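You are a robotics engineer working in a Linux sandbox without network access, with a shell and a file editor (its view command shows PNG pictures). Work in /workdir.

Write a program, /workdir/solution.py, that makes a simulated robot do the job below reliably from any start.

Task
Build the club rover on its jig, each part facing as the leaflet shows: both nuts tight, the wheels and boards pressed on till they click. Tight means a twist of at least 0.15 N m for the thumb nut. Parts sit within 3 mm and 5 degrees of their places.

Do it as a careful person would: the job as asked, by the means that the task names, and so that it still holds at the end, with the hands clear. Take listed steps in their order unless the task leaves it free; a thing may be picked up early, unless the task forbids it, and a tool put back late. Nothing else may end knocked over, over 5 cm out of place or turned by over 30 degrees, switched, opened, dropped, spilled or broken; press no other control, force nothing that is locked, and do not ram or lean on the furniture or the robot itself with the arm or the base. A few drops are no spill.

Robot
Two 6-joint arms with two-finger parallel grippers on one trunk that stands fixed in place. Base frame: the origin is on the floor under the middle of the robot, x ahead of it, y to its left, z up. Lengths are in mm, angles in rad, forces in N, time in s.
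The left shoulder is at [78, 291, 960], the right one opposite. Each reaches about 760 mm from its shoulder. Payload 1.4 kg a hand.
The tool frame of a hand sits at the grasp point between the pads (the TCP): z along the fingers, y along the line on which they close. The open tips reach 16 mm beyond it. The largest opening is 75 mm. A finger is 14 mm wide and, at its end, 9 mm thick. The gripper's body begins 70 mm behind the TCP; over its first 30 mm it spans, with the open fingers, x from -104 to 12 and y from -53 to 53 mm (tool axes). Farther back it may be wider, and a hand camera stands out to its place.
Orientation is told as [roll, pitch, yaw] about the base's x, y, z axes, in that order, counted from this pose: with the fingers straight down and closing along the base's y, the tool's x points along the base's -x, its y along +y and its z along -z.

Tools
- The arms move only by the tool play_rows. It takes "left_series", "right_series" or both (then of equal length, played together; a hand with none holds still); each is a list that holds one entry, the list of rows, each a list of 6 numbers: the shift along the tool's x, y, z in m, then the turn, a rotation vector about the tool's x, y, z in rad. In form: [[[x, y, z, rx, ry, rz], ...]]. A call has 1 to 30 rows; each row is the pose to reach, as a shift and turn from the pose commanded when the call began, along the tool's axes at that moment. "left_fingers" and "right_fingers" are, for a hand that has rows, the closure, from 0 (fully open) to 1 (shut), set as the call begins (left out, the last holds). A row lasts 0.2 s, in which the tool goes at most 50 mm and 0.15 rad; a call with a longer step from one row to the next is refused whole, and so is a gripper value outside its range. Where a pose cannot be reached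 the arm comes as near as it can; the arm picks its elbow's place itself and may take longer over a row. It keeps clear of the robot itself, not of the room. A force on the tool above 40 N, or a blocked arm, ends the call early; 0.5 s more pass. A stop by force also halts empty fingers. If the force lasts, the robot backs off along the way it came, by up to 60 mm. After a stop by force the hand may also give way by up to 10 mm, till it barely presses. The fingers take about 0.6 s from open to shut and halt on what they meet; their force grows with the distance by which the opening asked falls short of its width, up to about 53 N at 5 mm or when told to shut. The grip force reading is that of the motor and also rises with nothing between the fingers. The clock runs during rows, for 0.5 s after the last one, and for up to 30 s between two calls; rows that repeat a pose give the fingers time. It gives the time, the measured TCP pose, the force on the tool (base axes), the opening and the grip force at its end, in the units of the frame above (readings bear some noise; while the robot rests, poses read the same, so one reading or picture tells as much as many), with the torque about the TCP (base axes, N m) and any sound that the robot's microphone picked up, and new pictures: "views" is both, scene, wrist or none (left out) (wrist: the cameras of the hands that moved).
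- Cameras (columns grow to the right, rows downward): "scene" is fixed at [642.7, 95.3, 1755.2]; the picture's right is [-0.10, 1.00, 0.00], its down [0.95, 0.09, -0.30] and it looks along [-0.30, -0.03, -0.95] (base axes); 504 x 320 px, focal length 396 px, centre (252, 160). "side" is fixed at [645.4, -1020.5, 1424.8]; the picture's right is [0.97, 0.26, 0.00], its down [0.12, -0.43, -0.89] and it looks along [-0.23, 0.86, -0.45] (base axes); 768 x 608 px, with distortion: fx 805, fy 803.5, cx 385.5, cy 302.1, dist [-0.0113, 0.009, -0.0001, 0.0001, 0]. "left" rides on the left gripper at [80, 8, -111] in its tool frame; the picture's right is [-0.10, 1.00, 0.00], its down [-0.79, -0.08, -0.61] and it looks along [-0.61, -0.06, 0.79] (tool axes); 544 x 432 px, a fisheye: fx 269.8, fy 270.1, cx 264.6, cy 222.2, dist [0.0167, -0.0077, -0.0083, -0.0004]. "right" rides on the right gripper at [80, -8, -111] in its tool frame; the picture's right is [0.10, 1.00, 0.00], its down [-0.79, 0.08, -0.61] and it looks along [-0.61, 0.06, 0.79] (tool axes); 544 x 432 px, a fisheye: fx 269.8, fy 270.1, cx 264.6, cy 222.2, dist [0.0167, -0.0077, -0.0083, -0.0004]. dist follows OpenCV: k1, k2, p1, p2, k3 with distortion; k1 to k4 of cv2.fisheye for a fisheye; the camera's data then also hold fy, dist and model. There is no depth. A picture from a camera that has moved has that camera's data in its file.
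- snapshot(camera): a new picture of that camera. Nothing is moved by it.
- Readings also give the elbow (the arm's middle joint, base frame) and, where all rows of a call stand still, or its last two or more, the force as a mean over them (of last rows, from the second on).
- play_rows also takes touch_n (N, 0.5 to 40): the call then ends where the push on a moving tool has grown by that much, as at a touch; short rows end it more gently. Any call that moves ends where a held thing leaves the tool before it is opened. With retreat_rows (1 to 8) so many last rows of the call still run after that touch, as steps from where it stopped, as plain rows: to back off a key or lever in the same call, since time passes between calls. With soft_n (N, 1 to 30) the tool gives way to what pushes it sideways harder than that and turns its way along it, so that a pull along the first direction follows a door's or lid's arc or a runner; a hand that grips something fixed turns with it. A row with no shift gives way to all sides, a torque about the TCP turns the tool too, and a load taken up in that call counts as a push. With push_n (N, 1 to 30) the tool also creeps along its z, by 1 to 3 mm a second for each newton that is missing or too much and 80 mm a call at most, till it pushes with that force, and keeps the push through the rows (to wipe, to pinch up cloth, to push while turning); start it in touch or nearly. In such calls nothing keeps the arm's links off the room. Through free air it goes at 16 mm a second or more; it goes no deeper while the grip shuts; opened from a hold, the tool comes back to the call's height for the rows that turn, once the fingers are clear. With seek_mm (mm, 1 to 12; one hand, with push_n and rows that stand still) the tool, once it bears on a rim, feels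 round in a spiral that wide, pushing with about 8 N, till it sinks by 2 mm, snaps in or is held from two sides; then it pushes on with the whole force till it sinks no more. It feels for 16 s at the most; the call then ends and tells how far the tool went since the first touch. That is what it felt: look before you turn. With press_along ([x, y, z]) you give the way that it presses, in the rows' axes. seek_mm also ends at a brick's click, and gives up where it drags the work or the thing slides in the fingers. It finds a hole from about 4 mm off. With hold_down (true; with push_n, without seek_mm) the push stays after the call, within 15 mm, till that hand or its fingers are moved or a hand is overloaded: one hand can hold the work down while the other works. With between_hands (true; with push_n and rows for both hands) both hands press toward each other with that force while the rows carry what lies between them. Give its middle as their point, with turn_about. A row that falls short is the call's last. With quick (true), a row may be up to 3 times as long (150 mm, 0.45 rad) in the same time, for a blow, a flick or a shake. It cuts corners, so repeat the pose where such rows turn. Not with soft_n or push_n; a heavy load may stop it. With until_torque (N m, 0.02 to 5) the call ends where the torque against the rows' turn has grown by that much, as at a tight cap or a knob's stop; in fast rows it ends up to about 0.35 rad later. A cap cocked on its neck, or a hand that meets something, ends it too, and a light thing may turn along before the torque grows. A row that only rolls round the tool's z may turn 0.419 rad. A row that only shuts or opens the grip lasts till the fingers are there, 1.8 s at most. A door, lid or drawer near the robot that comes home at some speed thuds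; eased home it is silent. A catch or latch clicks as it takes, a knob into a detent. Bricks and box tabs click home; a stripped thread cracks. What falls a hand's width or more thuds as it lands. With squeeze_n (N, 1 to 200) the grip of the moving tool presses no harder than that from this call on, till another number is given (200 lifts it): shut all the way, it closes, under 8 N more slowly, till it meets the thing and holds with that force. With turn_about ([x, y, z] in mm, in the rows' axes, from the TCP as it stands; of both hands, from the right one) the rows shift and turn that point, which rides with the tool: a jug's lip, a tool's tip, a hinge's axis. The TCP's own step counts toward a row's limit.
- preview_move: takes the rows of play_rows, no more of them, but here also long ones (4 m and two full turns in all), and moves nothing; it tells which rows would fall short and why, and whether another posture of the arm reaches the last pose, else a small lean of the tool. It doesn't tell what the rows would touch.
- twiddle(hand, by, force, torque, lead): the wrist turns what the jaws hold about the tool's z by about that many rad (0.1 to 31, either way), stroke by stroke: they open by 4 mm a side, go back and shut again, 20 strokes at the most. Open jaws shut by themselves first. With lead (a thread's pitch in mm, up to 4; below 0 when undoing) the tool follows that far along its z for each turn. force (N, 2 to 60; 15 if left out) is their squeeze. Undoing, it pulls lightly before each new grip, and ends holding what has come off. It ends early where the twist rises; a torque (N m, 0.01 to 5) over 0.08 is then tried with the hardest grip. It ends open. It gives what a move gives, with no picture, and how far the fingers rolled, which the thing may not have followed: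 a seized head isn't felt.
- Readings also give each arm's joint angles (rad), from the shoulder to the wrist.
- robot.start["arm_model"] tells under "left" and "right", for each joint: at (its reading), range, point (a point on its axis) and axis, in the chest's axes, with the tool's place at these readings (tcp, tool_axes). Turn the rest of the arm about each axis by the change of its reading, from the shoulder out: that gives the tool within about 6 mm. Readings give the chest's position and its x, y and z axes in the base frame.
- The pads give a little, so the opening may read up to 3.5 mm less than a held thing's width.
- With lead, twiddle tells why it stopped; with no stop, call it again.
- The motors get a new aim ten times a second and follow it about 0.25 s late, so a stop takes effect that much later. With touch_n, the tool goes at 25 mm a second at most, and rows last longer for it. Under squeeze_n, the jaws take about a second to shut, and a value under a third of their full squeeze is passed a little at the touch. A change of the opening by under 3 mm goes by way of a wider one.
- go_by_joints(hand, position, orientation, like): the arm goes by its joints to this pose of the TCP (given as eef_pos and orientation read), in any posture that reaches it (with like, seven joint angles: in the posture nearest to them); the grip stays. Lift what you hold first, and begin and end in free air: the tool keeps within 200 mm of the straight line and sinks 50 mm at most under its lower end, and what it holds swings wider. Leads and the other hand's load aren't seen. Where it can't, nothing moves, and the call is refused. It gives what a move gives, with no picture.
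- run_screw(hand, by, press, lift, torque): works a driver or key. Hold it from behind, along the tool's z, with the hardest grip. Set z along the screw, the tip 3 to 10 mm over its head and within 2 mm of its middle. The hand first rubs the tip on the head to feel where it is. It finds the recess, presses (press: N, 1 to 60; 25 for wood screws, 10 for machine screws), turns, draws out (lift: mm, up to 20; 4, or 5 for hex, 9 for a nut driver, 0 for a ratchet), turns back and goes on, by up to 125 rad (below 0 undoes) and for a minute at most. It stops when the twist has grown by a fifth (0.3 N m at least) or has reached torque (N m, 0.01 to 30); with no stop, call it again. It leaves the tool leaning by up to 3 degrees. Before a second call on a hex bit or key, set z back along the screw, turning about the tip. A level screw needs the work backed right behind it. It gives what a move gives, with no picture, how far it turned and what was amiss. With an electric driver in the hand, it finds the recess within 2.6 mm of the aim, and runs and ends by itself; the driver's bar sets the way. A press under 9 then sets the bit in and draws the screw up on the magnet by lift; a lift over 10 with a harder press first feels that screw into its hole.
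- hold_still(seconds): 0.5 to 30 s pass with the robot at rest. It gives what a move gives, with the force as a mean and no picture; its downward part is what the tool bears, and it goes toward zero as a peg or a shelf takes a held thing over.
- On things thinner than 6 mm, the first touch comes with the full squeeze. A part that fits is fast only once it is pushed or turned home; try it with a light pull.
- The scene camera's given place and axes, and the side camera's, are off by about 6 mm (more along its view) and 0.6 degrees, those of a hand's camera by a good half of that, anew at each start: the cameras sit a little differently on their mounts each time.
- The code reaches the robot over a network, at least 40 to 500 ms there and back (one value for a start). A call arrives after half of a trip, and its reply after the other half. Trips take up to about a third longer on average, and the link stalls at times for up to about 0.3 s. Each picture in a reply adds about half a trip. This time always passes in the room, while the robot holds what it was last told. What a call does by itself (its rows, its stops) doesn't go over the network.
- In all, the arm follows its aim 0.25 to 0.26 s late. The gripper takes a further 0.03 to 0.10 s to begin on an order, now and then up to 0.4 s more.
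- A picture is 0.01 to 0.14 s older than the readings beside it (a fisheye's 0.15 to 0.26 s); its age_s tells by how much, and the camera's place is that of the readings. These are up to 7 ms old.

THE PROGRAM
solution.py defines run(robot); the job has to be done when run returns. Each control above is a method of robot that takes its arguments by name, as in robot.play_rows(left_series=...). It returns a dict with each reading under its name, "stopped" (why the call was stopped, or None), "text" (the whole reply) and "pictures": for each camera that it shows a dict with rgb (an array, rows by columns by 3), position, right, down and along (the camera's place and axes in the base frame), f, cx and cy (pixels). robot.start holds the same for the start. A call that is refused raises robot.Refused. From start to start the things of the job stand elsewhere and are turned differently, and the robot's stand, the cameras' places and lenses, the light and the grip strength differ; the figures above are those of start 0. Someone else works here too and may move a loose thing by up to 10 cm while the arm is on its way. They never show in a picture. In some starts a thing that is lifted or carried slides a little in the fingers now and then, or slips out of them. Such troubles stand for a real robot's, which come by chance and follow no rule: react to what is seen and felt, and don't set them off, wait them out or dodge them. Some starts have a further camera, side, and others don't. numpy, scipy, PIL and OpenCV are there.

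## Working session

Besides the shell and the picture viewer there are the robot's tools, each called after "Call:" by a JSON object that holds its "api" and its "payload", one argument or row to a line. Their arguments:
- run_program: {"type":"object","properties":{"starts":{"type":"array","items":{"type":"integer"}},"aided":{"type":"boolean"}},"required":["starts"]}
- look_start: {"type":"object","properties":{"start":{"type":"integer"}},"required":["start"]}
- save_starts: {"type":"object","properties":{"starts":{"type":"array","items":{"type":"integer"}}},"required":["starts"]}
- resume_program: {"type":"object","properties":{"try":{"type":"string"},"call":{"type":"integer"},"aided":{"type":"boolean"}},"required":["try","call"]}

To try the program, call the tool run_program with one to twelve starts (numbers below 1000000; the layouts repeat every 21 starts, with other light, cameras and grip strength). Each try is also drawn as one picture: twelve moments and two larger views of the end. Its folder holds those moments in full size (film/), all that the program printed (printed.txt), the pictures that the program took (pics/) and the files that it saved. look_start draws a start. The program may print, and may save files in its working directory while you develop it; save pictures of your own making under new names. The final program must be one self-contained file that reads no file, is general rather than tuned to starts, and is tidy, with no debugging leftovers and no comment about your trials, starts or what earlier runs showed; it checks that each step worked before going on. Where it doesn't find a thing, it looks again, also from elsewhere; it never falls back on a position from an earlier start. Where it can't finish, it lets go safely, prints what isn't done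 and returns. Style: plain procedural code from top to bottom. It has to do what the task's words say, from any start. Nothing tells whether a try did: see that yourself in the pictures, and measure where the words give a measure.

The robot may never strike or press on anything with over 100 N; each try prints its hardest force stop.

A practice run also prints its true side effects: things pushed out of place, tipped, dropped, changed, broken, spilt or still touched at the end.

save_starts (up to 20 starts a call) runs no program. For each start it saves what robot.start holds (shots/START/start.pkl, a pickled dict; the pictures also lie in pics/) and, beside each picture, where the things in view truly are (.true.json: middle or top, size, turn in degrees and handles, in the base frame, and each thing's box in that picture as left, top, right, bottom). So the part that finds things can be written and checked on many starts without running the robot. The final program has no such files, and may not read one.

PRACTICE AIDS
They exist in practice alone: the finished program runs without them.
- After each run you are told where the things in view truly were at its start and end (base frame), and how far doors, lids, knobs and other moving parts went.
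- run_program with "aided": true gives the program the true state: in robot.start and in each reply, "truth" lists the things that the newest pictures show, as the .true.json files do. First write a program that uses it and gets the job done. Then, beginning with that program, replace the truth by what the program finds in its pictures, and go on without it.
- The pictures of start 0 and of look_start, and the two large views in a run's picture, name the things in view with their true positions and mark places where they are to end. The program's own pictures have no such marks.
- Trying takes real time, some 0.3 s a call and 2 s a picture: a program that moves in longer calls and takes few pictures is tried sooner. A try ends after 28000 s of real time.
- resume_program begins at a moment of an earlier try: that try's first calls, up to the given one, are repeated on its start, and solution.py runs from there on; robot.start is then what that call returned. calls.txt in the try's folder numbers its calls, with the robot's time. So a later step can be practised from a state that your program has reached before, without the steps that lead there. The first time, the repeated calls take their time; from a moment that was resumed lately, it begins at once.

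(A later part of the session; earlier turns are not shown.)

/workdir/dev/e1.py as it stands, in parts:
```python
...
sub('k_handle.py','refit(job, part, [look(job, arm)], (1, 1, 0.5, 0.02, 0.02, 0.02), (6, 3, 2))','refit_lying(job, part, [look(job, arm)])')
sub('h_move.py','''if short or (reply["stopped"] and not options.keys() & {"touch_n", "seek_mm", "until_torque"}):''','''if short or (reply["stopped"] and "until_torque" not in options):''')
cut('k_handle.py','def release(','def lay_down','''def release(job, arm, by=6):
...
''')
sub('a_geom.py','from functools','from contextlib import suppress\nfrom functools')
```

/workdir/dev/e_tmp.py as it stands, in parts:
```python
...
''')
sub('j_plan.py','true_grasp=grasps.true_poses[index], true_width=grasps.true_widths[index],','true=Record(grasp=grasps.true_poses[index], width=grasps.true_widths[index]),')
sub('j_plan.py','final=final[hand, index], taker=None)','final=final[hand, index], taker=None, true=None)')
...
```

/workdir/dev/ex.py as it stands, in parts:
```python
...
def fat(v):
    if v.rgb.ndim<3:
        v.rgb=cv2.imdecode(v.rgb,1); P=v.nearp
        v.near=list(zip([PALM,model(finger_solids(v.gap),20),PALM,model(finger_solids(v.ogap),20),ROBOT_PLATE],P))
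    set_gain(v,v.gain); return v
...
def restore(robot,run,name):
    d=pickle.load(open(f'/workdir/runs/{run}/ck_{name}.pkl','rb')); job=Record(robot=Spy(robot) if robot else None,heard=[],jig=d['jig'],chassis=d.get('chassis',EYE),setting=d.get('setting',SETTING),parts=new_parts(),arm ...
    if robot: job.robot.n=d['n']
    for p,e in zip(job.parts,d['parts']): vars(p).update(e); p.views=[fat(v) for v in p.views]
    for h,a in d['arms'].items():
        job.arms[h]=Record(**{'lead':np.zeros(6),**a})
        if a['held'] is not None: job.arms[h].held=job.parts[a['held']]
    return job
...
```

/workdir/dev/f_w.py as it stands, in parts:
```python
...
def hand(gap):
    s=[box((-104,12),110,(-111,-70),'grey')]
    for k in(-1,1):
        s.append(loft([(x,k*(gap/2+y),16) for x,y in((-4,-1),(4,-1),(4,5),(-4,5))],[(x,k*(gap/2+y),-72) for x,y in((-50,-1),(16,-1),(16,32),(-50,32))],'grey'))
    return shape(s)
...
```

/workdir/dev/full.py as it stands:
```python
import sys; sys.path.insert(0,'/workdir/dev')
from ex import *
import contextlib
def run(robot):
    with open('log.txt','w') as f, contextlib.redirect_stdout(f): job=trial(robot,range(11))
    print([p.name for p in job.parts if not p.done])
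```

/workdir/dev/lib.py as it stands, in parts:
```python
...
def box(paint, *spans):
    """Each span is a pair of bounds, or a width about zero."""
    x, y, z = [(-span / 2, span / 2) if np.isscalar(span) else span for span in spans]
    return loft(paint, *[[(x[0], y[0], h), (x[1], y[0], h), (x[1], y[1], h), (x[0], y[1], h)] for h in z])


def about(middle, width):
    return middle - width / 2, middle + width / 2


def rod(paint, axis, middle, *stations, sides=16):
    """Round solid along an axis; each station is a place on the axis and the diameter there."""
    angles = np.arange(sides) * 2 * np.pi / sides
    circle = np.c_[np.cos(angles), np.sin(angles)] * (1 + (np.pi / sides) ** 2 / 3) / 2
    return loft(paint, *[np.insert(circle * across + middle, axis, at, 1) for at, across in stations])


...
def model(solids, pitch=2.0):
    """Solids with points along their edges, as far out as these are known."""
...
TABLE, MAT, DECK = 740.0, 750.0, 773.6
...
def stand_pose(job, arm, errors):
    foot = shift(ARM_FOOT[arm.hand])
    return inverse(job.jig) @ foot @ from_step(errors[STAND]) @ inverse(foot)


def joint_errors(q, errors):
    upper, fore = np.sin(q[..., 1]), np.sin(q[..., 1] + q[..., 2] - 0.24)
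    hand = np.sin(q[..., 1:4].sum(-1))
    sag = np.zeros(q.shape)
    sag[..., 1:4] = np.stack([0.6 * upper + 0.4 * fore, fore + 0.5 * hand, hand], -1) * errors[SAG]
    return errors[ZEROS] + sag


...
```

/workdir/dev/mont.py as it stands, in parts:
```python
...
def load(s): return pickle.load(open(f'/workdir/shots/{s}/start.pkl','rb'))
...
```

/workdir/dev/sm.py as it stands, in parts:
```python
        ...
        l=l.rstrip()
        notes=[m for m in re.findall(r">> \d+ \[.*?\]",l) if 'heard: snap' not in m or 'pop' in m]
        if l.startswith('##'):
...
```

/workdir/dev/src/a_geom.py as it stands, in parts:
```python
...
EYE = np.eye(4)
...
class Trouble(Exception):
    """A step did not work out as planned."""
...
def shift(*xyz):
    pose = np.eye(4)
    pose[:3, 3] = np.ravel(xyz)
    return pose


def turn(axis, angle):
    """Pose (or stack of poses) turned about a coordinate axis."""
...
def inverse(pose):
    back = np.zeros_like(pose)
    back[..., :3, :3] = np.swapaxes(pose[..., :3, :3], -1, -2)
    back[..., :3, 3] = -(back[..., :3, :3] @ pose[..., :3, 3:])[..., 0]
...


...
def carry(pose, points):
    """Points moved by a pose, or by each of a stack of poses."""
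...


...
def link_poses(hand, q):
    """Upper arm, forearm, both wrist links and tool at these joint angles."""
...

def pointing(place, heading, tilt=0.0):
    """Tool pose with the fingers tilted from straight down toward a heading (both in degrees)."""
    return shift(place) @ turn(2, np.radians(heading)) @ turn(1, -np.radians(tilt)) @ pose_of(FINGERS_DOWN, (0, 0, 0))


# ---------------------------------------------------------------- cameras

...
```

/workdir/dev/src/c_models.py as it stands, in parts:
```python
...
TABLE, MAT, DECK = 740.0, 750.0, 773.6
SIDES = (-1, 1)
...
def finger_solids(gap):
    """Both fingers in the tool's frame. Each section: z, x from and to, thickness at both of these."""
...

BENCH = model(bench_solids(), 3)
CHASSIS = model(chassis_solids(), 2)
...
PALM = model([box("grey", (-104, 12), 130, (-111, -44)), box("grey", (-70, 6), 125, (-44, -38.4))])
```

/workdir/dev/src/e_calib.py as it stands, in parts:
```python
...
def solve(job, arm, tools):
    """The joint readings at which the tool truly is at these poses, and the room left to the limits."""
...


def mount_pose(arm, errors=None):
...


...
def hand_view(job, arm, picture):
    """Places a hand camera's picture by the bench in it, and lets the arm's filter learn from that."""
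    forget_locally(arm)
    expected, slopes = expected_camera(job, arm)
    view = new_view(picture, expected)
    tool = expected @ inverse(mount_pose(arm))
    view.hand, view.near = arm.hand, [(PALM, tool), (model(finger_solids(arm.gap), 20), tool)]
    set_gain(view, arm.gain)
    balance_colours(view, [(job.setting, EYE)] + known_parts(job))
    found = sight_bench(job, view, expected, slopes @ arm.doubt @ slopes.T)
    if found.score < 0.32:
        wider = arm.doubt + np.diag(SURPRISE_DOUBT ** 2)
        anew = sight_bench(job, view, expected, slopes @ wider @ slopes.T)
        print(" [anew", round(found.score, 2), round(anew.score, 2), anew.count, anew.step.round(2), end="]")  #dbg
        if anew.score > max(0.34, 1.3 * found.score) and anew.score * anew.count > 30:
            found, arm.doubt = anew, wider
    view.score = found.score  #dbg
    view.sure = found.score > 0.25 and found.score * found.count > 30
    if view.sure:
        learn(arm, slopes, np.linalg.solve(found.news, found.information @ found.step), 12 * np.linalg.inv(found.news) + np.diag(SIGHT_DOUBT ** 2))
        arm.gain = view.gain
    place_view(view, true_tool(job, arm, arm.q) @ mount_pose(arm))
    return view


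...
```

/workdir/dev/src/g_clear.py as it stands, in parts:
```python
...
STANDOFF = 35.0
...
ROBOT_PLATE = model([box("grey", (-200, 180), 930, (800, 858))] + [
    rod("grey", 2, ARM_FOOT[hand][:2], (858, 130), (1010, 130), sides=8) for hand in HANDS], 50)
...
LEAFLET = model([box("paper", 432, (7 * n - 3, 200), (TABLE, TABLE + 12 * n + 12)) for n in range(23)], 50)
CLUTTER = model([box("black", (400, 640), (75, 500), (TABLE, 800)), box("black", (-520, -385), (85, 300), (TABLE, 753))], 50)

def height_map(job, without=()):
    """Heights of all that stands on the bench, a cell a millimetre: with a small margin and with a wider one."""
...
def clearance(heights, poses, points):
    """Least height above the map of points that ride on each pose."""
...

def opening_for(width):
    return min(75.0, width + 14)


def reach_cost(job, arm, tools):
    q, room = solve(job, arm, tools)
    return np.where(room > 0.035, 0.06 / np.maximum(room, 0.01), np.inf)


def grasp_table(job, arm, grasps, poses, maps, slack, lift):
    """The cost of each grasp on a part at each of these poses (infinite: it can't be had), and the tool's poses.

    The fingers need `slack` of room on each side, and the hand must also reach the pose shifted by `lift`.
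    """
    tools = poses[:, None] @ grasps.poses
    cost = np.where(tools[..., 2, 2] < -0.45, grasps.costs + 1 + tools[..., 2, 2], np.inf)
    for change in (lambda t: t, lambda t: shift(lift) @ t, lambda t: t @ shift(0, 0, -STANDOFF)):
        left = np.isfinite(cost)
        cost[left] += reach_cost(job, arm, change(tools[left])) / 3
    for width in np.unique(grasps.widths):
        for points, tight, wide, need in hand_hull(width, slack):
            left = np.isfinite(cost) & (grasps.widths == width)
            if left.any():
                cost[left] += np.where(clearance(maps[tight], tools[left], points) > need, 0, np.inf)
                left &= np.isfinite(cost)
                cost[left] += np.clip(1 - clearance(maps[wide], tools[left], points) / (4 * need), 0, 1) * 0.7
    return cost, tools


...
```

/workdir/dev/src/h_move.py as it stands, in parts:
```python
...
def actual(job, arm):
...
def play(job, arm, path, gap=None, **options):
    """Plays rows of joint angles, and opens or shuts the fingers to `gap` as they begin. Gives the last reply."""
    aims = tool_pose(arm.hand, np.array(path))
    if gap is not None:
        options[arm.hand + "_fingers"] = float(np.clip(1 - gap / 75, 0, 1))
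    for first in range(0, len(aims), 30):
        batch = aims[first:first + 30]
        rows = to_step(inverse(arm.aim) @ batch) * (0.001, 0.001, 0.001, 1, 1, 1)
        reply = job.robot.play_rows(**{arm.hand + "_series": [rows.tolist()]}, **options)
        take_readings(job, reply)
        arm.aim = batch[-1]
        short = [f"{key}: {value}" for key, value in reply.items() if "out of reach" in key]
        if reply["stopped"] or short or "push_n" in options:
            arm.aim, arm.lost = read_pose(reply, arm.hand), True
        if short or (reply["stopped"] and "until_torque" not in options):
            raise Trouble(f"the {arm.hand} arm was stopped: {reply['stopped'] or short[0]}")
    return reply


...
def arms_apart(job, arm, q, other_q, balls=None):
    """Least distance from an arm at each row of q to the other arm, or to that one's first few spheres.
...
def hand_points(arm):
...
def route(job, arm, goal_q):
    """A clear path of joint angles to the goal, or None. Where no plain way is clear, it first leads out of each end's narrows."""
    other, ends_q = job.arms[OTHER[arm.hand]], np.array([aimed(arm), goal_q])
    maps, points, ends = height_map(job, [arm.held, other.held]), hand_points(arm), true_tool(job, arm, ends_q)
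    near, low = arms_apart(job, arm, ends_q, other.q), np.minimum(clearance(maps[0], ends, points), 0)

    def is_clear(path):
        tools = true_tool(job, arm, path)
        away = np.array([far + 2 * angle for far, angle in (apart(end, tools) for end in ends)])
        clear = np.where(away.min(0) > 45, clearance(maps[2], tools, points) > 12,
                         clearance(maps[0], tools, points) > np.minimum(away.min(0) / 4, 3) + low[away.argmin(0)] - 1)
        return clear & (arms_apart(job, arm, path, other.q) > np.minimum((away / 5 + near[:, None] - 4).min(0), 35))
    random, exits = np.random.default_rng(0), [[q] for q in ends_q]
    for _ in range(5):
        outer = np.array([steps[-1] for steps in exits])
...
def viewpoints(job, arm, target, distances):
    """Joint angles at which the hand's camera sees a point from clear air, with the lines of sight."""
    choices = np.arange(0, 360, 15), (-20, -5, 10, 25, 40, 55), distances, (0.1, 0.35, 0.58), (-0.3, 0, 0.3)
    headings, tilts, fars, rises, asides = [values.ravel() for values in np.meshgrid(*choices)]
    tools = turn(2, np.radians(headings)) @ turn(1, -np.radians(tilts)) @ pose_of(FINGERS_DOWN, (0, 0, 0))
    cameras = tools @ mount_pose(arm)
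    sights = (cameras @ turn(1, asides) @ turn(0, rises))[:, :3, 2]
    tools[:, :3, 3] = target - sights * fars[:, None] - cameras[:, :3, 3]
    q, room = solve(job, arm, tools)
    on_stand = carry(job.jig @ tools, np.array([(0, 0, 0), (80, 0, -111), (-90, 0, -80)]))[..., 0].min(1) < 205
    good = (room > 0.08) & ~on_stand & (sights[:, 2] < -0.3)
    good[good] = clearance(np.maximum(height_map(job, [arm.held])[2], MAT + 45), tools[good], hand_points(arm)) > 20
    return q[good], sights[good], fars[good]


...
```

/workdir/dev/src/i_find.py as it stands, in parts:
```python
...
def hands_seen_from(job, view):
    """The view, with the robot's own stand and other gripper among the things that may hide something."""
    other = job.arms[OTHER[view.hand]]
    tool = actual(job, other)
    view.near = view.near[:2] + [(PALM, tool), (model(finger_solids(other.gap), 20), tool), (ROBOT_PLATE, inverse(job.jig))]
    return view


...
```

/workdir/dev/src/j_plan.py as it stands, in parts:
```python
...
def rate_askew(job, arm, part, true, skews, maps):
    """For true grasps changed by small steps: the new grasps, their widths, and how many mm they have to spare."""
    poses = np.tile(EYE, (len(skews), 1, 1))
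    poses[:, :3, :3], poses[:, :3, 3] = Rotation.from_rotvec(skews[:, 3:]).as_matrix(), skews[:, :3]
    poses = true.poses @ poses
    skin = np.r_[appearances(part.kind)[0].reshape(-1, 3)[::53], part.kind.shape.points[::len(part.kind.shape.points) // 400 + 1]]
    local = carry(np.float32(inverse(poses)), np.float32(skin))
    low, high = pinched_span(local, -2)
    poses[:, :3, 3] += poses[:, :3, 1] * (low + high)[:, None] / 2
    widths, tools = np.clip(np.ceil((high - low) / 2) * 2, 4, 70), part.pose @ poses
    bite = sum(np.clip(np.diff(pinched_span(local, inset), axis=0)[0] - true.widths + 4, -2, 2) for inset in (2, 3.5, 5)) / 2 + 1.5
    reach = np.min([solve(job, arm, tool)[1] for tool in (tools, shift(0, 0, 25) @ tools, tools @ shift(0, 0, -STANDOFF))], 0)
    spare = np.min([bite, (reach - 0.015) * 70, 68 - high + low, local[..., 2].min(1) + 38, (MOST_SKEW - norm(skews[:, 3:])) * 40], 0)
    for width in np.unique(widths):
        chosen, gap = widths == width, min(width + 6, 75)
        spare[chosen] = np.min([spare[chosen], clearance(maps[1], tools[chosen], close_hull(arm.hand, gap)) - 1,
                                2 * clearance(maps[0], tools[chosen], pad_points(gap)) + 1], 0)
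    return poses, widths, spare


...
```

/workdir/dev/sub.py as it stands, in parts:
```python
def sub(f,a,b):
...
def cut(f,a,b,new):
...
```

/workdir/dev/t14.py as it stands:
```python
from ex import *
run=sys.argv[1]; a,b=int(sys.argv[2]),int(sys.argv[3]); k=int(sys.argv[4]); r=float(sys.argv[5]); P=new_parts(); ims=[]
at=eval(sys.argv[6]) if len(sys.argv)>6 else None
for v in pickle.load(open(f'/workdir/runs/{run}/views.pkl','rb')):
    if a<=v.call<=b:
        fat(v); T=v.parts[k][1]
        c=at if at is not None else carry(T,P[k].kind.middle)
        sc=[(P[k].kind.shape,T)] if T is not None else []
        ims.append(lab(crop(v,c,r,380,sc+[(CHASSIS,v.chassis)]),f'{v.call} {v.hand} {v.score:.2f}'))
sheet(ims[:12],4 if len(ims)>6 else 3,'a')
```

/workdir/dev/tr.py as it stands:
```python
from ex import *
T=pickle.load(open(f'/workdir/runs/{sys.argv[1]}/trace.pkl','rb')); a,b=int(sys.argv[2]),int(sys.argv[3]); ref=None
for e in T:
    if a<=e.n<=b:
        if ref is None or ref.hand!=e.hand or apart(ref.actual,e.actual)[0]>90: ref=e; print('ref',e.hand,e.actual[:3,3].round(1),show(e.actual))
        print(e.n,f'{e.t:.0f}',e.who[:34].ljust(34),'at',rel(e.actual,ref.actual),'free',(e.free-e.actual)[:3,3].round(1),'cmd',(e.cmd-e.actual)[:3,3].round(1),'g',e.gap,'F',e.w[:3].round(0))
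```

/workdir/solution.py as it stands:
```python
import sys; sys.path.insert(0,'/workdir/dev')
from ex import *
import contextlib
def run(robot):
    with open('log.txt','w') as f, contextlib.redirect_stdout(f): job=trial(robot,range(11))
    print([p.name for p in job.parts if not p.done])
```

View /workdir/v/a.png

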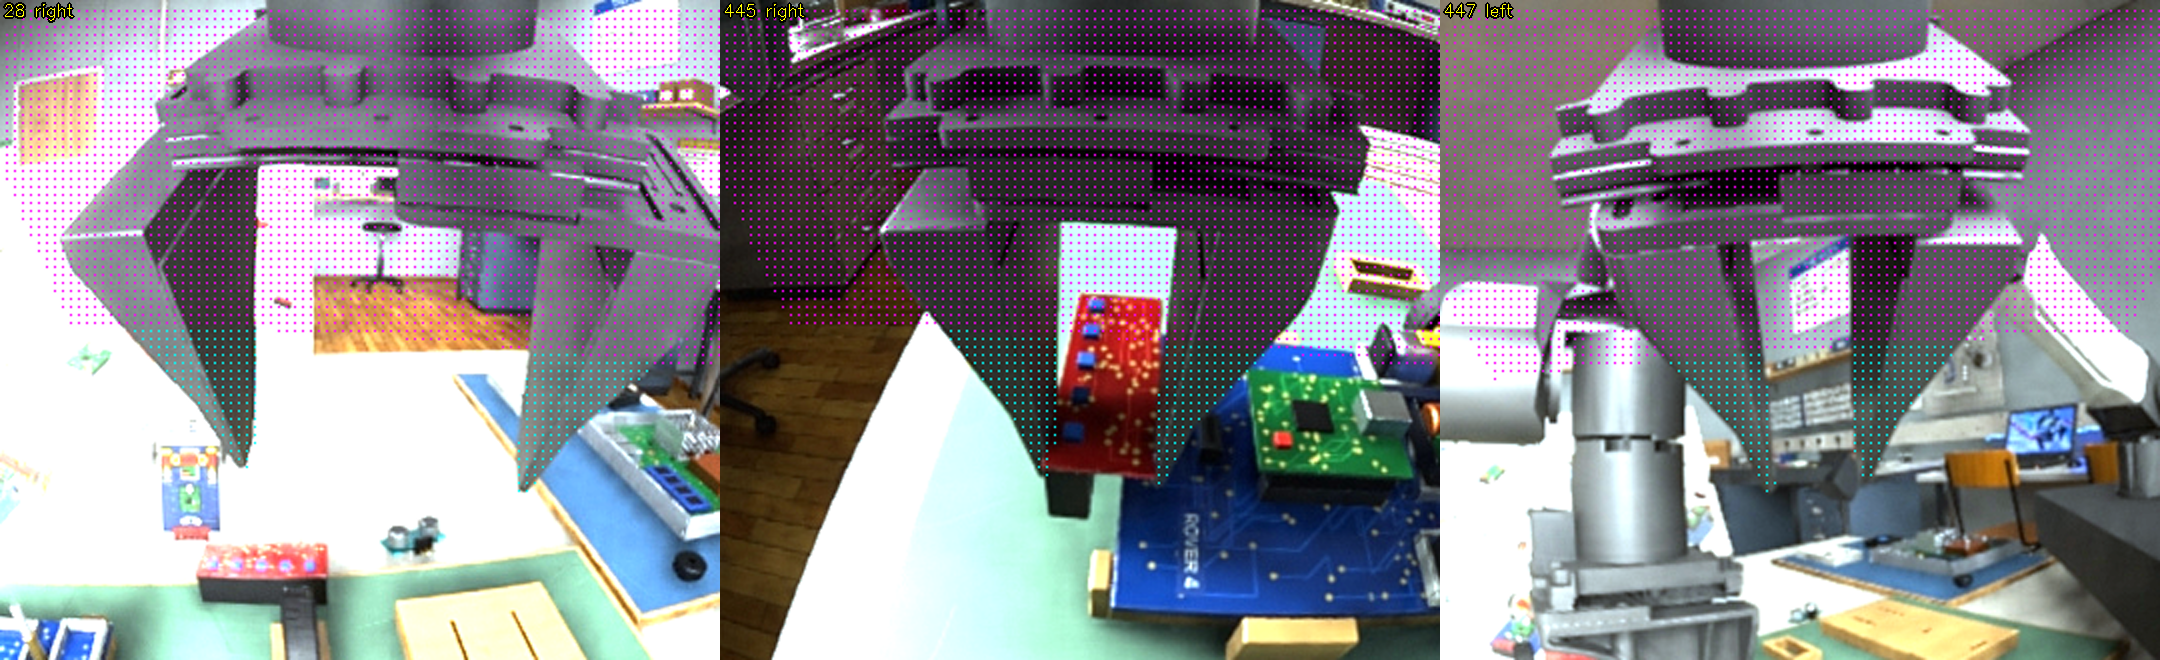

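```bash
cd /workdir/dev; export OMP_NUM_THREADS=1 OPENBLAS_NUM_THREADS=1; cat > t31.py <<'E'
from ex import *
import glob
P=np.concatenate([rod('grey',0,(0,74),(-100,64),(-70,64),(-40,64),sides=12).corners])
for r in sys.argv[1:]:
    job=restore(None,r,'10' if '234' in r else '11'); L=job.leaflet[0]; print(r,L[:2,3])
    for e in pickle.load(open(f'/workdir/runs/{r}/trace.pkl','rb')):
        arm=job.arms[e.hand]; W=stand_pose(job,arm,arm.errors)@link_poses(e.hand,e.q+joint_errors(e.q,arm.errors))[2]
        X=carry(inverse(L@shift(0,0,TABLE)@turn(0,np.radians(59.5)))@W,P); X=X[(abs(X[:,0])<216)&(X[:,1]<320)]
        if len(X) and X[:,2].min()<25: print(e.n,e.who[:25],X[X[:,2].argmin()].round(1),e.w[:3].round())
E
python3 t31.py 045_start234 045_start231 038_start7 | head -60; grep -n "PALM\|finger_solids" src/*.py | cut -c1-170
```

```text
045_start234 [-35. 175.]
578 travel<travel_to<pick [212.9 230.7 -10.9] [ 2. -1.  1.]
580 creep<close_on<pick [211.7 198.  -15.5] [ 6. -9.  3.]
581 creep<hover<close_on [206.  174.5 -14.9] [-1. -1.  3.]
582 creep<hover<close_on [209.7 169.9 -18.3] [ 1. -3.  2.]
583 creep<hover<close_on [210.3 169.4 -19.3] [ 1. -3.  2.]
584 stay<close_on<pick [210.4 169.6 -19.4] [ 0. -2.  2.]
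586 stay<recover<set_back [210.5 169.6 -19.5] [ 0. -2.  2.]
587 creep<draw_back<recover [207.5 174.9 -15.8] [ 1.  0. -1.]
588 creep<draw_back<recover [205.7 191.8  -8. ] [-6.  6. -1.]
045_start231 [-50. 185.]
038_start7 [-40. 184.]
src/c_models.py:58:def finger_solids(gap):
src/c_models.py:72:PALM = model([box("grey", (-104, 12), 130, (-111, -44)), box("grey", (-70, 6), 125, (-44, -38.4))])
src/e_calib.py:159:    view.hand, view.near = arm.hand, [(PALM, tool), (model(finger_solids(arm.gap), 20), tool)]
src/e_calib.py:180:    seen = [Record(**{**vars(view), "pose": mount_pose(arm), "near": [(PALM, EYE)]}) for view in views]
src/e_calib.py:181:    found = fit_edges(model(finger_solids(arm.gap), 1.5), EYE, seen, [], np.diag(FIRST_DOUBT[MOUNT] ** 2), (12, 6, 3, 2), seen[0].pose)
src/i_find.py:13:    view.near = view.near[:2] + [(PALM, tool), (model(finger_solids(other.gap), 20), tool), (ROBOT_PLATE, inverse(job.jig))]
src/k_handle.py:141:    scene = [(PALM, tool), (model(finger_solids(arm.gap), 20), tool)] + known_parts(job, part)
```

```bash
cd /workdir/dev; export OMP_NUM_THREADS=1 OPENBLAS_NUM_THREADS=1; cat > ed.py <<'E'
from sub import *
cut('c_models.py','PALM = model(',None,'')
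sub('c_models.py','''BENCH = model(''','''def gripper(gap):
    bases = [box("grey", (-97, 7), about(side * (gap / 2 + 11), 24), (-62, -38.4)) for side in SIDES]
    return model(finger_solids(gap) + bases + [box("grey", (-104, 12), 130, (-111, -62))], 20)


BENCH = model(''')
sub('e_calib.py','''    tool = expected @ inverse(mount_pose(arm))
    view.hand, view.near = arm.hand, [(PALM, tool), (model(finger_solids(arm.gap), 20), tool)]''','''    view.hand, view.near = arm.hand, [(gripper(arm.gap), expected @ inverse(mount_pose(arm)))]''')
sub('e_calib.py','''    seen = [Record(**{**vars(view), "pose": mount_pose(arm), "near": [(PALM, EYE)]}) for view in views]''','''    palm = model([box("grey", (-104, 7), 130, (-111, -38.4))])
    seen = [Record(**{**vars(view), "pose": mount_pose(arm), "near": [(palm, EYE)]}) for view in views]''')
sub('i_find.py','''    tool = actual(job, other)
    view.near = view.near[:2] + [(PALM, tool), (model(finger_solids(other.gap), 20), tool), (ROBOT_PLATE, inverse(job.jig))]''','''    view.near = view.near[:1] + [(gripper(other.gap), actual(job, other)), (ROBOT_PLATE, inverse(job.jig))]''')
sub('k_handle.py','[(PALM, tool), (model(finger_solids(arm.gap), 20), tool)]','[(gripper(arm.gap), tool)]')
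sub('g_clear.py','''def opening_for(''','''def wrist_room(job, arm, q, heights):
    """Least height above the map of the wrist's motor, which stands out behind the hand."""
    wrists = stand_pose(job, arm, arm.errors) @ link_poses(arm.hand, q + joint_errors(q, arm.errors))[2]
    return clearance(heights, wrists, WRIST_MOTOR.corners)


def opening_for(''')
sub('g_clear.py','CLUTTER = ','WRIST_MOTOR = rod("grey", 0, (0, 74), (-100, 64), (-70, 64), (-40, 64), sides=8)\nCLUTTER = ')
cut('g_clear.py','def reach_cost','def grasp_table','''def reach_cost(job, arm, tools, maps):
    q, room = solve(job, arm, tools)
    room[room > 0] *= wrist_room(job, arm, q[room > 0], maps[1]) > 10
    return np.where(room > 0.035, 0.06 / np.maximum(room, 0.01), np.inf)


''')
sub('g_clear.py','reach_cost(job, arm, change(tools[left]))','reach_cost(job, arm, change(tools[left]), maps)')
sub('j_plan.py','''    reach = np.min([solve(job, arm, tool)[1] for tool in (tools, shift(0, 0, 25) @ tools, tools @ shift(0, 0, -STANDOFF))], 0)
    spare = np.min([bite, (reach - 0.015) * 70, 68 - high + low,''','''    q, reach = solve(job, arm, np.array([tools, shift(0, 0, 25) @ tools, tools @ shift(0, 0, -STANDOFF)]))
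    reach = np.minimum((reach - 0.015) * 70, wrist_room(job, arm, q, maps[1]) - 8).min(0)
    spare = np.min([bite, reach, 68 - high + low,''')
sub('h_move.py','''    near, low = arms_apart(job, arm, ends_q, other.q), np.minimum(clearance(maps[0], ends, points), 0)
''','''    near, low = arms_apart(job, arm, ends_q, other.q), np.minimum(clearance(maps[0], ends, points), 0)
    wrist_low = wrist_room(job, arm, ends_q, maps[1])
''')
sub('h_move.py','''        return clear & (arms_apart(''','''        clear &= wrist_room(job, arm, path, maps[1]) > np.minimum((away / 5 + wrist_low[:, None] - 13).min(0), 20)
        return clear & (arms_apart(''')
sub('h_move.py','''    good[good] = clearance(np.maximum(height_map(job, [arm.held])[2], MAT + 45), tools[good], hand_points(arm)) > 20
''','''    heights = np.maximum(height_map(job, [arm.held])[2], MAT + 45)
    good[good] = np.minimum(clearance(heights, tools[good], hand_points(arm)), wrist_room(job, arm, q[good], heights)) > 20
''')
sub('h_move.py','''        reply = job.robot.play_rows(**{arm.hand + "_series": [rows.tolist()]}, **options)
''','''        try:
            reply = job.robot.play_rows(**{arm.hand + "_series": [rows.tolist()]}, **options)
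        except job.robot.Refused as refusal:
            raise Trouble(f"a move of the {arm.hand} arm was refused: {refusal}") from refusal
''')
sub('h_move.py',''' or short or "push_n" in options:''',''' or short:''')
cut('a_geom.py','def pointing(','# ---------------------------------------------------------------- cameras','')
E
python3 ed.py; python3 - <<'E'
s=open('/workdir/dev/ex.py').read()
s=s.replace("""        v.near=list(zip([PALM,model(finger_solids(v.gap),20),PALM,model(finger_solids(v.ogap),20),ROBOT_PLATE],P))""","""        v.near=list(zip([gripper(v.gap),gripper(v.ogap),ROBOT_PLATE],P[::2] if len(P) in(2,5) else P))""")
open('/workdir/dev/ex.py','w').write(s)
E
python3 build.py; tail -5 src/c_models.py; (python3 pl.py "range(11)" "range(0,21,2)" > a.txt 2>&1 &  python3 pl.py "range(11)" "range(1,21,2)" > b.txt 2>&1; wait); sort -n a.txt b.txt | cut -c1-150
```

```text
BENCH = model(bench_solids(), 3)
CHASSIS = model(chassis_solids(), 2)
SETTING = model(BENCH.solids + CHASSIS.solids, 3)
0 3 clamp 5.6 R22 cY t30@179>cX t85@112 OVER 0.0 L22 cX t61@-59>cY t5@-0 7s
0 9 line sensor 7.4 LOOSE R38/29 cY t19@107 30deg 8s
1 10 sonar 6.9 R21 cY t5@-152>cZ t48@-161 OVER 0.0 L13 cZ t43@41>cY t10@180 11s
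1 8 controller 5.4 R44 cX t25@90>cY t25@150 LAY 9s
1 9 line sensor 6.2 LOOSE R32/28 cY t13@-127 30deg 7s
2 10 sonar 9.5 R16 cX t45@78>cX t55@152 OVER 0.0 L13 cZ t60@48>cY t10@0 4s
3 3 clamp 6.1 L22 cY t50@-179>cY t59@40 OVER 0.0 R22 cY t81@-144>cY t10@180 6s
3 6 left wheel 8.6 L16 cX t54@90>cZ t80@62 OVER 0.0 R56 cX t66@-113>cY t38@-160 4s
4 10 sonar 6.2 R21 cY t40@-158>cY t51@-153 OVER 0.0 L13 cZ t67@65>cY t30@0 8s
4 9 line sensor 6.6 R29 cX t15@-58>cX t15@-60 LAY 5s
5 10 sonar 10.3 R45 cY t0@-159>cX t0@-120 LAY 9s
5 9 line sensor 5.4 LOOSE R44/29 cY t54@22 26deg 4s
6 10 sonar 7.3 R21 cY t45@174>cZ t66@-144 OVER 0.0 L13 cX t54@37>cY t45@180 5s
6 3 clamp 6.2 L22 cY t55@-180>cY t68@26 OVER 0.0 R22 cY t82@-150>cY t25@180 6s
6 4 left thumb nut 7.5 LOOSE L24/23 cY t53@139 11deg 3s
6 6 left wheel 6.9 L16 cX t54@91>cX t40@90 0s
6 9 line sensor 5.0 R29 cX t5@114>cX t5@-120 LAY 4s
7 10 sonar 7.6 R21 cY t35@171>cY t63@158 OVER 0.0 L13 cZ t52@31>cY t15@0 4s
7 8 controller 6.6 R44 cX t36@110>cY t31@150 LAY 4s
8 9 line sensor 9.2 R28 cY t1@-103>cY t52@-157 OVER 0.0 L29 cX t57@83>cY t40@0 6s
9 10 sonar 12.4 LOOSE L48/45 cX t44@81 35deg 3s
9 9 line sensor 6.2 LOOSE L32/28 cY t11@-132 29deg 3s
10 10 sonar 7.7 R21 cY t0@-109>cY t44@-151 OVER 0.0 L13 cZ t51@62>cY t60@0 6s
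11 10 sonar 7.9 R21 cY t20@-4>cY t56@-161 OVER 0.0 L13 cZ t45@58>cY t10@0 8s
12 10 sonar 7.6 R21 cY t20@165>cX t69@84 OVER 0.0 L13 cY t38@-17>cY t30@0 6s
13 10 sonar 6.0 LOOSE L40/21 cX t40@47 29deg 3s
13 8 controller 6.2 LOOSE R60/52 cX t49@133 25deg 4s
13 9 line sensor 5.3 R29 cX t10@117>cY t10@150 LAY 4s
14 10 sonar 9.4 R45 cY t3@-27>cZ t75@146 OVER 0.0 L13 cY t55@-8>cY t55@0 4s
14 8 controller 7.5 R52 cX t38@81>cX t55@60 LAY 3s
15 10 sonar 6.4 R21 cX t50@103>cX t56@144 OVER 0.0 L13 cZ t76@-32>cY t60@0 5s
15 3 clamp 5.9 R22 cY t10@178>cX t85@116 OVER 0.0 L22 cX t59@-46>cY t30@0 5s
15 8 controller 6.1 R52 cX t7@128>cY t10@180 LAY 3s
16 10 sonar 6.2 R21 cY t45@28>cY t54@-170 OVER 0.0 L13 cZ t72@13>cY t55@0 5s
17 10 sonar 10.9 L21 cY t0@115>cX t0@10 LAY 7s
17 4 left thumb nut 9.1 LOOSE R24/23 cY t54@149 11deg 3s
17 9 line sensor 5.5 R29 cX t19@156>cX t30@-120 LAY 5s
18 10 sonar 7.8 R21 cX t0@-44>cY t50@-155 OVER 0.0 L13 cX t52@74>cY t55@0 8s
18 8 controller 7.1 R52 cX t29@92>cX t45@60 LAY 3s
18 9 line sensor 5.3 R29 cX t10@84>cY t10@-150 LAY 5s
19 10 sonar 11.4 R45 cX t30@102>cY t30@180 LAY 7s
20 10 sonar 5.0 LOOSE L26/21 cX t57@47 13deg 3s
20 7 right wheel 8.9 R16 cX t58@91>cX t80@125 OVER 0.0 L56 cZ t72@-32>cY t35@-0 2s
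20 9 line sensor 8.1 R29 cX t60@108>cX t60@120 LAY 4s
```

```bash
cd /workdir; sed -i "s/if 'heard: snap' not in m or 'pop' in m\]/if ('heard: snap' not in m or 'pop' in m) and 'torque grew' not in m]/" dev/sm.py; cp dev/full.py solution.py
```

```text
(no output)
```

Call:
{"api": "run_program", "payload": {
  "starts": [237,246]
}}

```text
start 237: the program ran to its end; ended at 1746 s after 827 calls; force stops 4, the hardest at 40 N; side effects: none; picture: runs/046_start237/film.png
truly, at the start (base frame, mm): battery holder middle [554.0, 268.0, 757.0], turned -10.0 degrees; gear motor middle [556.0, 132.0, 761.0], turned 39.0 degrees; gear motor middle [335.0, -90.0, 761.0], turned 50.0 degrees; motor clamp middle [626.0, 208.0, 762.0], turned -135.0 degrees; thumb nut middle [619.0, 95.0, 757.0], turned 94.0 degrees; thumb nut middle [774.0, 225.0, 747.0], turned 104.0 degrees; drive wheel middle [657.0, 36.0, 778.0], turned 135.0 degrees; drive wheel middle [431.0, -191.0, 778.0], turned -45.0 degrees; controller board middle [259.0, -43.0, 756.0], turned -28.0 degrees; line sensor middle [377.0, -339.0, 762.0], turned -21.0 degrees; sonar module middle [474.0, -152.0, 758.0], turned 38.0 degrees; rover chassis middle [499.0, -32.0, 787.0], turned -135.0 degrees; green work board middle [492.0, -25.0, 757.0], turned -135.0 degrees; knurled nut middle [264.0, -399.0, 757.0], turned 135.0 degrees
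truly, at the end (base frame, mm): battery holder middle [534.0, -65.0, 784.0], turned -135.0 degrees; gear motor middle [569.0, -26.0, 785.0], turned 45.0 degrees; gear motor middle [495.0, -102.0, 785.0], turned 46.0 degrees; motor clamp middle [539.0, -70.0, 800.0], turned 47.0 degrees; thumb nut middle [520.0, -90.0, 811.0], turned 39.0 degrees; thumb nut middle [800.0, 224.0, 747.0], turned 60.0 degrees; drive wheel middle [596.0, -28.0, 785.0], turned -33.0 degrees; drive wheel middle [497.0, -128.0, 785.0], turned -26.0 degrees; controller board middle [485.0, -17.0, 789.0], turned -135.0 degrees; line sensor middle [435.0, 31.0, 779.0], turned -135.0 degrees; sonar module middle [454.0, 12.0, 793.0], turned -133.0 degrees; class computer middle [284.0, -552.0, 777.0], turned -45.0 degrees; knurled nut middle [264.0, -399.0, 757.0], turned 135.0 degrees; repair board middle [351.0, -570.0, 745.0], turned -45.0 degrees; fan middle [390.0, -694.0, 757.0], turned -33.0 degrees; air duct middle [476.0, -618.0, 757.0], turned -45.0 degrees
['left thumb nut']

start 246: the program ran to its end; ended at 2028 s after 872 calls; force stops 0; side effects: none; picture: runs/046_start246/film.png
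truly, at the start (base frame, mm): battery holder middle [320.0, 44.0, 759.0], turned -56.0 degrees; gear motor middle [363.0, 132.0, 761.0], turned 131.0 degrees; gear motor middle [585.0, -89.0, 761.0], turned 138.0 degrees; motor clamp middle [287.0, 202.0, 762.0], turned -45.0 degrees; thumb nut middle [501.0, 324.0, 749.0], turned 6.0 degrees; thumb nut middle [250.0, 319.0, 749.0], turned -90.0 degrees; drive wheel middle [459.0, 233.0, 778.0], turned -135.0 degrees; drive wheel middle [686.0, 7.0, 778.0], turned 45.0 degrees; controller board middle [527.0, -164.0, 756.0], turned 84.0 degrees; line sensor middle [455.0, -54.0, 762.0], turned -67.0 degrees; sonar module middle [601.0, -5.0, 758.0], turned -122.0 degrees; red banana plug middle [325.0, 410.0, 746.0], turned 139.0 degrees; red banana plug middle [297.0, 438.0, 746.0], turned 162.0 degrees; rover chassis middle [527.0, 74.0, 787.0], turned -45.0 degrees; yellow banana plug middle [280.0, 455.0, 746.0], turned -50.0 degrees; yellow banana plug middle [252.0, 484.0, 746.0], turned 136.0 degrees
truly, at the end (base frame, mm): battery holder middle [560.0, 109.0, 784.0], turned 135.0 degrees; gear motor middle [521.0, 145.0, 785.0], turned 135.0 degrees; gear motor middle [597.0, 71.0, 785.0], turned 136.0 degrees; motor clamp middle [565.0, 115.0, 800.0], turned -44.0 degrees; thumb nut middle [585.0, 96.0, 811.0], turned -58.0 degrees; thumb nut middle [547.0, 134.0, 811.0], turned 150.0 degrees; drive wheel middle [524.0, 172.0, 785.0], turned -137.0 degrees; drive wheel middle [623.0, 73.0, 785.0], turned 46.0 degrees; controller board middle [512.0, 61.0, 789.0], turned -45.0 degrees; line sensor middle [463.0, 11.0, 779.0], turned -44.0 degrees; sonar module middle [483.0, 30.0, 792.0], turned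 -44.0 degrees; black banana plug middle [207.0, 529.0, 746.0], turned 136.0 degrees; black banana plug middle [235.0, 501.0, 746.0], turned 157.0 degrees; yellow banana plug middle [252.0, 484.0, 746.0], turned 136.0 degrees; yellow banana plug middle [280.0, 455.0, 746.0], turned -50.0 degrees; red banana plug middle [297.0, 438.0, 746.0], turned 162.0 degrees
truly, parts that move: brown mailer front wall turns from 90 (shut) to 0 (open) degrees: 0 at the start, 0 to 0 on the way, 0 at the end; brown mailer right front ear turns from 90 (shut) to 0 (open) degrees: -0 at the start, -0 to -0 on the way, -0 at the end; brown mailer left front ear turns from 90 (shut) to 0 (open) degrees: -0 at the start, -0 to -0 on the way, -0 at the end
[]
```

```bash
cd /workdir; python3 dev/sm.py 046
```

```text
== 046_start237
 c
battery left 32.0 cY t24@-179 cX t30@90 2.6 t 101 + p2.0 END0.58 [-0.5 0.5 0.8]
left motor left 18.8 cX t30@90 cX t30@90 2.4 t 153 + p2.0 END0.55 [-1.6 0.9 2.4]
right motor right 18.8 cX t0@67 cX t0@118 1.5 t 192 + p2.0 END0.43 [-1.7 0.2 1.4]
clamp left 22 cY t40@179 cY t66@46 6.0 t 242 OVER 22 cY t84@-152 cY t5@180 + p2.0 END0.62 [-1.1 0.9 2.1] c
left nut left 24.0 cY t53@137 LOOSE 2.4 7.8 t 341 !!the left thumb nut is not between the fingers; trying again c
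left nut left 24.0 cX t55@128 LOOSE 0.5 9.3 t 370 >> 168 ['stopped in row 1 (left hand): the force on the tool passed its limit at 40 N (the readings are from a !!the left arm was stopped: stopped in row 1 (left hand): the force on the tool passed its limit at 40 N (the readings are from after the stop c
left nut left 24.0 cY t53@133 LOOSE 1.6 9.2 t 401 !!the left thumb nut is not between the fingers; trying again c
left nut left 26.0 cX t56@124 LOOSE 0.5 10.5 t 434 !!the left thumb nut is not between the fingers; trying again c
left nut left 26.0 cX t60@107 LOOSE 0.2 11.1 t 470 !!the left thumb nut is not between the fingers; trying again >> 218 ['left hand out of reach, approached as far as the arm can: row 1 (row 1: the arm is stretched; short b
left nut left 26.0 cX t60@108 LOOSE 0.2 11.0 t 504 !!a pose is out of the left arm's reach; trying again c
left nut left 26.0 cX t60@113 LOOSE -0.7 12.1 t 529 >> 240 ['stopped in row 3 (left hand): the force on the tool passed its limit at 40 N (the readings are from a !!the left arm was stopped: stopped in row 3 (left hand): the force on the tool passed its limit at 40 N (the readings are from after the stop c
left nut left 26.0 cX t59@125 LOOSE -1.2 12.9 t 554 !!the left thumb nut is not where it was; trying again c
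left nut left 26.0 cX t61@109 LOOSE -1.0 12.6 t 576 >> 262 ['stopped in row 6 (left hand): the force on the tool passed its limit at 40 N (the readings are from a !!the left arm was stopped: stopped in row 6 (left hand): the force on the tool passed its limit at 40 N (the readings are from after the stop c
left nut left 26.0 cX t61@109 LOOSE -0.7 12.0 t 604 >> 276 ['stopped in row 3 (left hand): the force on the tool passed its limit at 40 N (the readings are from a !!the left arm was stopped: stopped in row 3 (left hand): the force on the tool passed its limit at 40 N (the readings are from after the stop !!GAVE UP the left thumb nut could not be built in
right nut left 22.7 cX t35@121 cX t35@90 1.9 t 626 + p2.0 END0.6 [4. 0.1 2. ]
tighten right cY t20@-157 144 t 675 ...............SS 6.1 END0.61 [-1.4 0.4 0.7]
left wheel left 16 cX t53@90 cX t50@90 7.0 t 873 - + p5.0 END0.63 [0.7 1.2 0.9]
right wheel right 56 cY t15@-172 cY t21@-136 1.4 t 949 - - - - - - - - !!the right wheel does not go in; trying again c
right wheel right 56 cY t26@-138 cY t29@-151 1.2 t 1175 - - + p3.5 END0.66 [0.5 1.1 0.8] c
controller left 52.0 cX t1@109 cY t15@180 2.5 t 1284 - - + END0.58 [1.9 0.6 1.5]
line sensor right 28.7 cX t5@114 cY t5@180 5.1 t 1360 c
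line sensor left 28.7 cY t0@62 cY t0@119 0.9 t 1406 - - - - + p4.0 END0.44 [1.4 0.7 0.4]
sonar right 21.0 cY t40@173 cX t59@-140 8.3 t 1541 !!the sonar is not where it was; trying again c
sonar right 21.0 cX t0@-144 cY t0@-130 11.5 t 1571 c
sonar right 21.0 cY t15@-0 cX t38@-150 6.9 t 1622 OVER 13.4 cZ t71@73 cY t40@-180 + p13.0 + p13.0 + p10.5 END0.48 [0.6 0.1 1.6]
DONE 11110111111 t 1745.5
== 046_start246
 c
battery left 32.0 cX t5@114 cX t15@90 2.0 t 103 + p2.0 END0.61 [-0.4 0.5 1.1]
left motor left 18.8 cX t15@90 cX t15@89 1.8 t 159 slid(0.45,0.9,9.3) - + p2.0 END0.53 [-1. 1.3 5.9] c c
left motor left 18.8 cX t9@78 cX t5@90 2.7 t 226 !!the left motor is not between the fingers; trying again c c
left motor left 18.8 cX t4@54 cX t0@13 3.1 t 261 + p2.0 END0.47 [-1.5 0.4 2.5]
right motor right 18.8 cX t40@90 cX t40@90 2.5 t 310 + p2.0 END0.52 [-1. 0.5 0.7] c c
clamp left 22 cY t30@-1 cY t30@1 3.9 t 416 - + p2.0 END0.62 [1.5 0.3 2.9] c
left nut left 22.7 cY t5@-163 cX t20@90 2.0 t 508 + p2.0 END0.56 [5.2 0.5 2.2]
tighten left cX t30@96 138 t 552 ................SS 6.1 END0.63 [-0.7 0.3 1.4] c c
right nut left 22.7 cX t35@76 LIFT 1.6 t 816 c
right nut left 22.7 cY t11@153 cY t35@30 1.7 t 866 + p2.0 END0.62 [4.6 1. 1.6]
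tighten left cX t45@85 126 t 919 !!the nut is not between the fingers; trying again c
tighten left cX t45@85 126 t 1028 !!the nut is not between the fingers; trying again c
tighten left cX t40@79 114 t 1273 END0.44 [-0.7 0.1 1.7]
left wheel left 56 cY t35@-12 cY t35@1 1.5 t 1307 + p3.5 END0.67 [-0. 1.3 1.2]
right wheel right 16 cX t56@90 LIFT 3.1 t 1348 c
right wheel right 56 cY t9@119 cZ t45@90 2.7 t 1393 + p7.0 - - - - - - - !!the right wheel does not go in; trying again c
right wheel right 56 cY t6@90 cZ t45@91 2.9 t 1634 slid(0.7,4.7,1.2) + p3.5 END0.76 [0.1 0.7 2.6] c
controller right 52.0 cX t12@131 cY t5@180 6.3 t 1714 c
controller left 43.9 cX t15@91 cX t15@91 1.5 t 1763 slid(0.28,3.5,1.1) - + END0.51 [1. 0.5 1.1] c
line sensor right 28.7 cY t0@100 cY t0@132 1.0 t 1846 + END0.6 [0.9 0.8 0.9] c
sonar right 21.0 cX t50@103 cX t55@143 6.5 t 1901 OVER 13.4 cZ t75@-25 cY t55@1 slid(0.43,2.2,13.6) slid(0.46,4.8,10.1) + p7.3 END0.43 [3.3 0.7 1.4]
sonar right 45.1 cX t31@90 cX t30@91 0.9 t 1992 p4.0 END0.52 [-0.2 0.2 1.7]
DONE 11111111111 t 2028.0
```

```bash
cd /workdir/dev; export OMP_NUM_THREADS=1 OPENBLAS_NUM_THREADS=1; grep -A22 -m1 "## left thumb nut" ../runs/046_start237/log.txt | cut -c1-330 | head -16; python3 tr.py 046_start237 146 172; python3 t14.py 046_start237 140 185 4 45 "(-378,12,748)"
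```

```text
## left thumb nut left 24.0 cY t53@137 LOOSE 2.4 7.8 t 341.1
 refit 0.67 [0.55 0.53 0.99] True [-0.4  0.4 -0.1 -0.  -0.  -1.7] close [ 0.3  0.1 -1.1] gap 0.2 24.0
the left thumb nut is not between the fingers; trying again
 closely left thumb nut [-377.   12.  746.] [0.7  1.62 1.49]
## left thumb nut left 24.0 cX t55@128 LOOSE 0.5 9.3 t 370.9
 refit 0.64 [0.99 0.5  1.46] True [-0.1 -0.  -0.  -0.  -0.   0.3] close [-1.3  0.3  2.1]  >> 168 ['stopped in row 1 (left hand): the force on the tool passed its limit at 40 N (the readings are from after the stop); the commanded pose is now the mea'] the left arm was stopped: stopped in row 1 (left hand): the force on the tool 
 closely left thumb nut [-385.   17.  746.] [0.69 1.94 1.41]
## left thumb nut left 24.0 cY t53@133 LOOSE 1.6 9.2 t 401.0
 refit 0.69 [0.93 0.6  1.48] True [ 0.   0.2 -0.1 -0.  -0.   0.2] close [ 0.2  0.2 -0.7] gap 0.0 24.0
the left thumb nut is not between the fingers; trying again
 closely left thumb nut [-385.   16.  747.] [0.63 1.4  1.45]
## left thumb nut left 26.0 cX t56@124 LOOSE 0.5 10.5 t 434.6
 refit 0.57 [1.   0.57 0.69] True [ 0.   0.1  0.  -0.  -0.   1.7] close [-3.4  1.3  3.7] gap 0.0 26.0
the left thumb nut is not between the fingers; trying again
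 closely left thumb nut [-390.   20.  747.] [0.74 1.97 1.61]
## left thumb nut left 26.0 cX t60@107 LOOSE 0.2 11.1 t 470.7
ref left [-344.8  -20.2  771.4] cY t52@138
147 349 travel<travel_to<pick              at [0. 0. 0. 0. 0. 0.] free [-2.4  3.   9.1] cmd [-3.1  4.2 11. ] g 37.8 F [-3.  4. -2.]
149 352 creep<close_on<pick                at [-17.9  18.4   6.5   2.    0.6  -1.6] free [ 1.7 -2.7 -8.2] cmd [-0.1 -0.4 -1.3] g 37.8 F [ 7. -8.  0.]
150 353 creep<hover<close_on               at [-25.1  25.5  -4.2   1.6   0.8  -1.9] free [ 1.  -1.9 -5.9] cmd [ 0.1 -1.  -2.7] g 37.8 F [ 8. -9.  2.]
151 355 creep<hover<close_on               at [-23.8  23.7 -11.2   1.2   0.4  -1.8] free [-0.3 -0.1  1.1] cmd [-0.7 -0.1  1.6] g 37.8 F [-5.  5. -1.]
152 359 stay<close_on<pick                 at [-23.7  23.2  -9.3   1.    0.2  -2.1] free [-0.3  0.4 -1.3] cmd [-0.8  0.4 -0.2] g 0.2 F [ 2. -3.  0.]
153 361 stay<recover<set_back              at [-24.1  23.4  -9.7   1.1   0.2  -2. ] free [ 0.1  0.2 -0.9] cmd [-0.5  0.2  0.1] g 19.7 F [-3.  4. -1.]
154 362 creep<draw_back<recover            at [-13.5   9.6  -3.5   0.5  -0.3  -2. ] free [0.7 2.5 5.9] cmd [-0.1  2.9  6.9] g 19.7 F [ 2. -2. -2.]
155 364 creep<draw_back<recover            at [-11.5  13.3  12.7   0.9  -0.1  -2.5] free [-1.3 -1.2  4.6] cmd [-1.8  0.2  8.3] g 19.7 F [-11.  13.  -5.]
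ref right [ 51.2  55.8 848.3] cY t5@-173
156 366 stay<recover<set_back              at [0. 0. 0. 0. 0. 0.] free [-0.5 -0.3 -0.5] cmd [-0.1  0.9  3.4] g 50.7 F [-6.  2. -0.]
ref left [-376.8  -36.8  846. ] cY t55@150
157 368 travel<look_from<view_of           at [0. 0. 0. 0. 0. 0.] free [1.2 1.9 1.3] cmd [0.4 2.4 6.9] g 19.7 F [-11.  13.  -1.]
159 371 travel<look_from<view_of           at [-22.5   8.5   6.6   0.3   0.7 -29.9] free [-0.9 -1.4 -3.8] cmd [-0.6 -0.1  0.4] g 19.7 F [-8.  8.  1.]
161 378 travel<travel_to<pick              at [ 16.5  23.5 -63.8  -5.6   5.6 -27.4] free [ 1.3 -0.3  1.4] cmd [0.4 0.4 1.4] g 38.0 F [-7.  9. -0.]
163 380 creep<close_on<pick                at [  5.4  36.7 -69.1  -5.7   6.1 -27. ] free [ 0.8  0.8 -5.5] cmd [ 1.1  1.  -4.6] g 38.0 F [ 6. -9.  2.]
164 382 creep<hover<close_on               at [ -3.3  48.3 -68.8  -4.9   7.1 -27. ] free [  2.3  -2.  -13.8] cmd [  3.4  -1.9 -15.4] g 38.0 F [ 10. -12.   3.]
ref left [-378.7   10.5  764.8] cX t55@129
165 384 creep<hover<close_on               at [0. 0. 0. 0. 0. 0.] free [ 0.9 -0.9 -1.4] cmd [ 3.3 -2.1 -9.1] g 38.0 F [ 6. -9.  2.]
166 385 creep<hover<close_on               at [-0.7  1.2  0.1  0.2  0.2  0. ] free [ 1.6 -2.1 -1.5] cmd [ 4.4 -3.7 -9.8] g 38.0 F [ 1. -1.  1.]
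167 387 creep<hover<close_on               at [-0.4 -0.6  0.7 -0.1  0.1  0.1] free [ 1.3 -0.4 -2.1] cmd [  4.9  -2.9 -11. ] g 38.0 F [  9. -10.   2.]
168 388 stay<close_on<pick                 at [ 0.1 -2.2 -7.4 -0.4 -0.5 -0.1] free [-3.8  2.3 10.1] cmd [0. 0. 0.] g 35.3 F [ 19. -24.   5.]
169 389 stay<recover<set_back              at [-1.5  0.3  1.3  0.3  0.4  0.1] free [-2.2 -0.2  1.4] cmd [ 1.7 -2.5 -8.7] g 41.3 F [-8. 10. -2.]
171 392 creep<draw_back<recover            at [  9.7 -12.3   5.8  -0.7  -0.4  -0.1] free [-0.8 -1.2  7.2] cmd [ 1.7 -1.8 -2.6] g 41.3 F [ 1. -3.  2.]
172 394 creep<draw_back<recover            at [ 12.6 -15.9  16.2  -1.3  -0.8   0. ] free [-3.7  2.4 11.9] cmd [-1.7  1.4  5.3] g 41.3 F [-4.  6. -2.]
```

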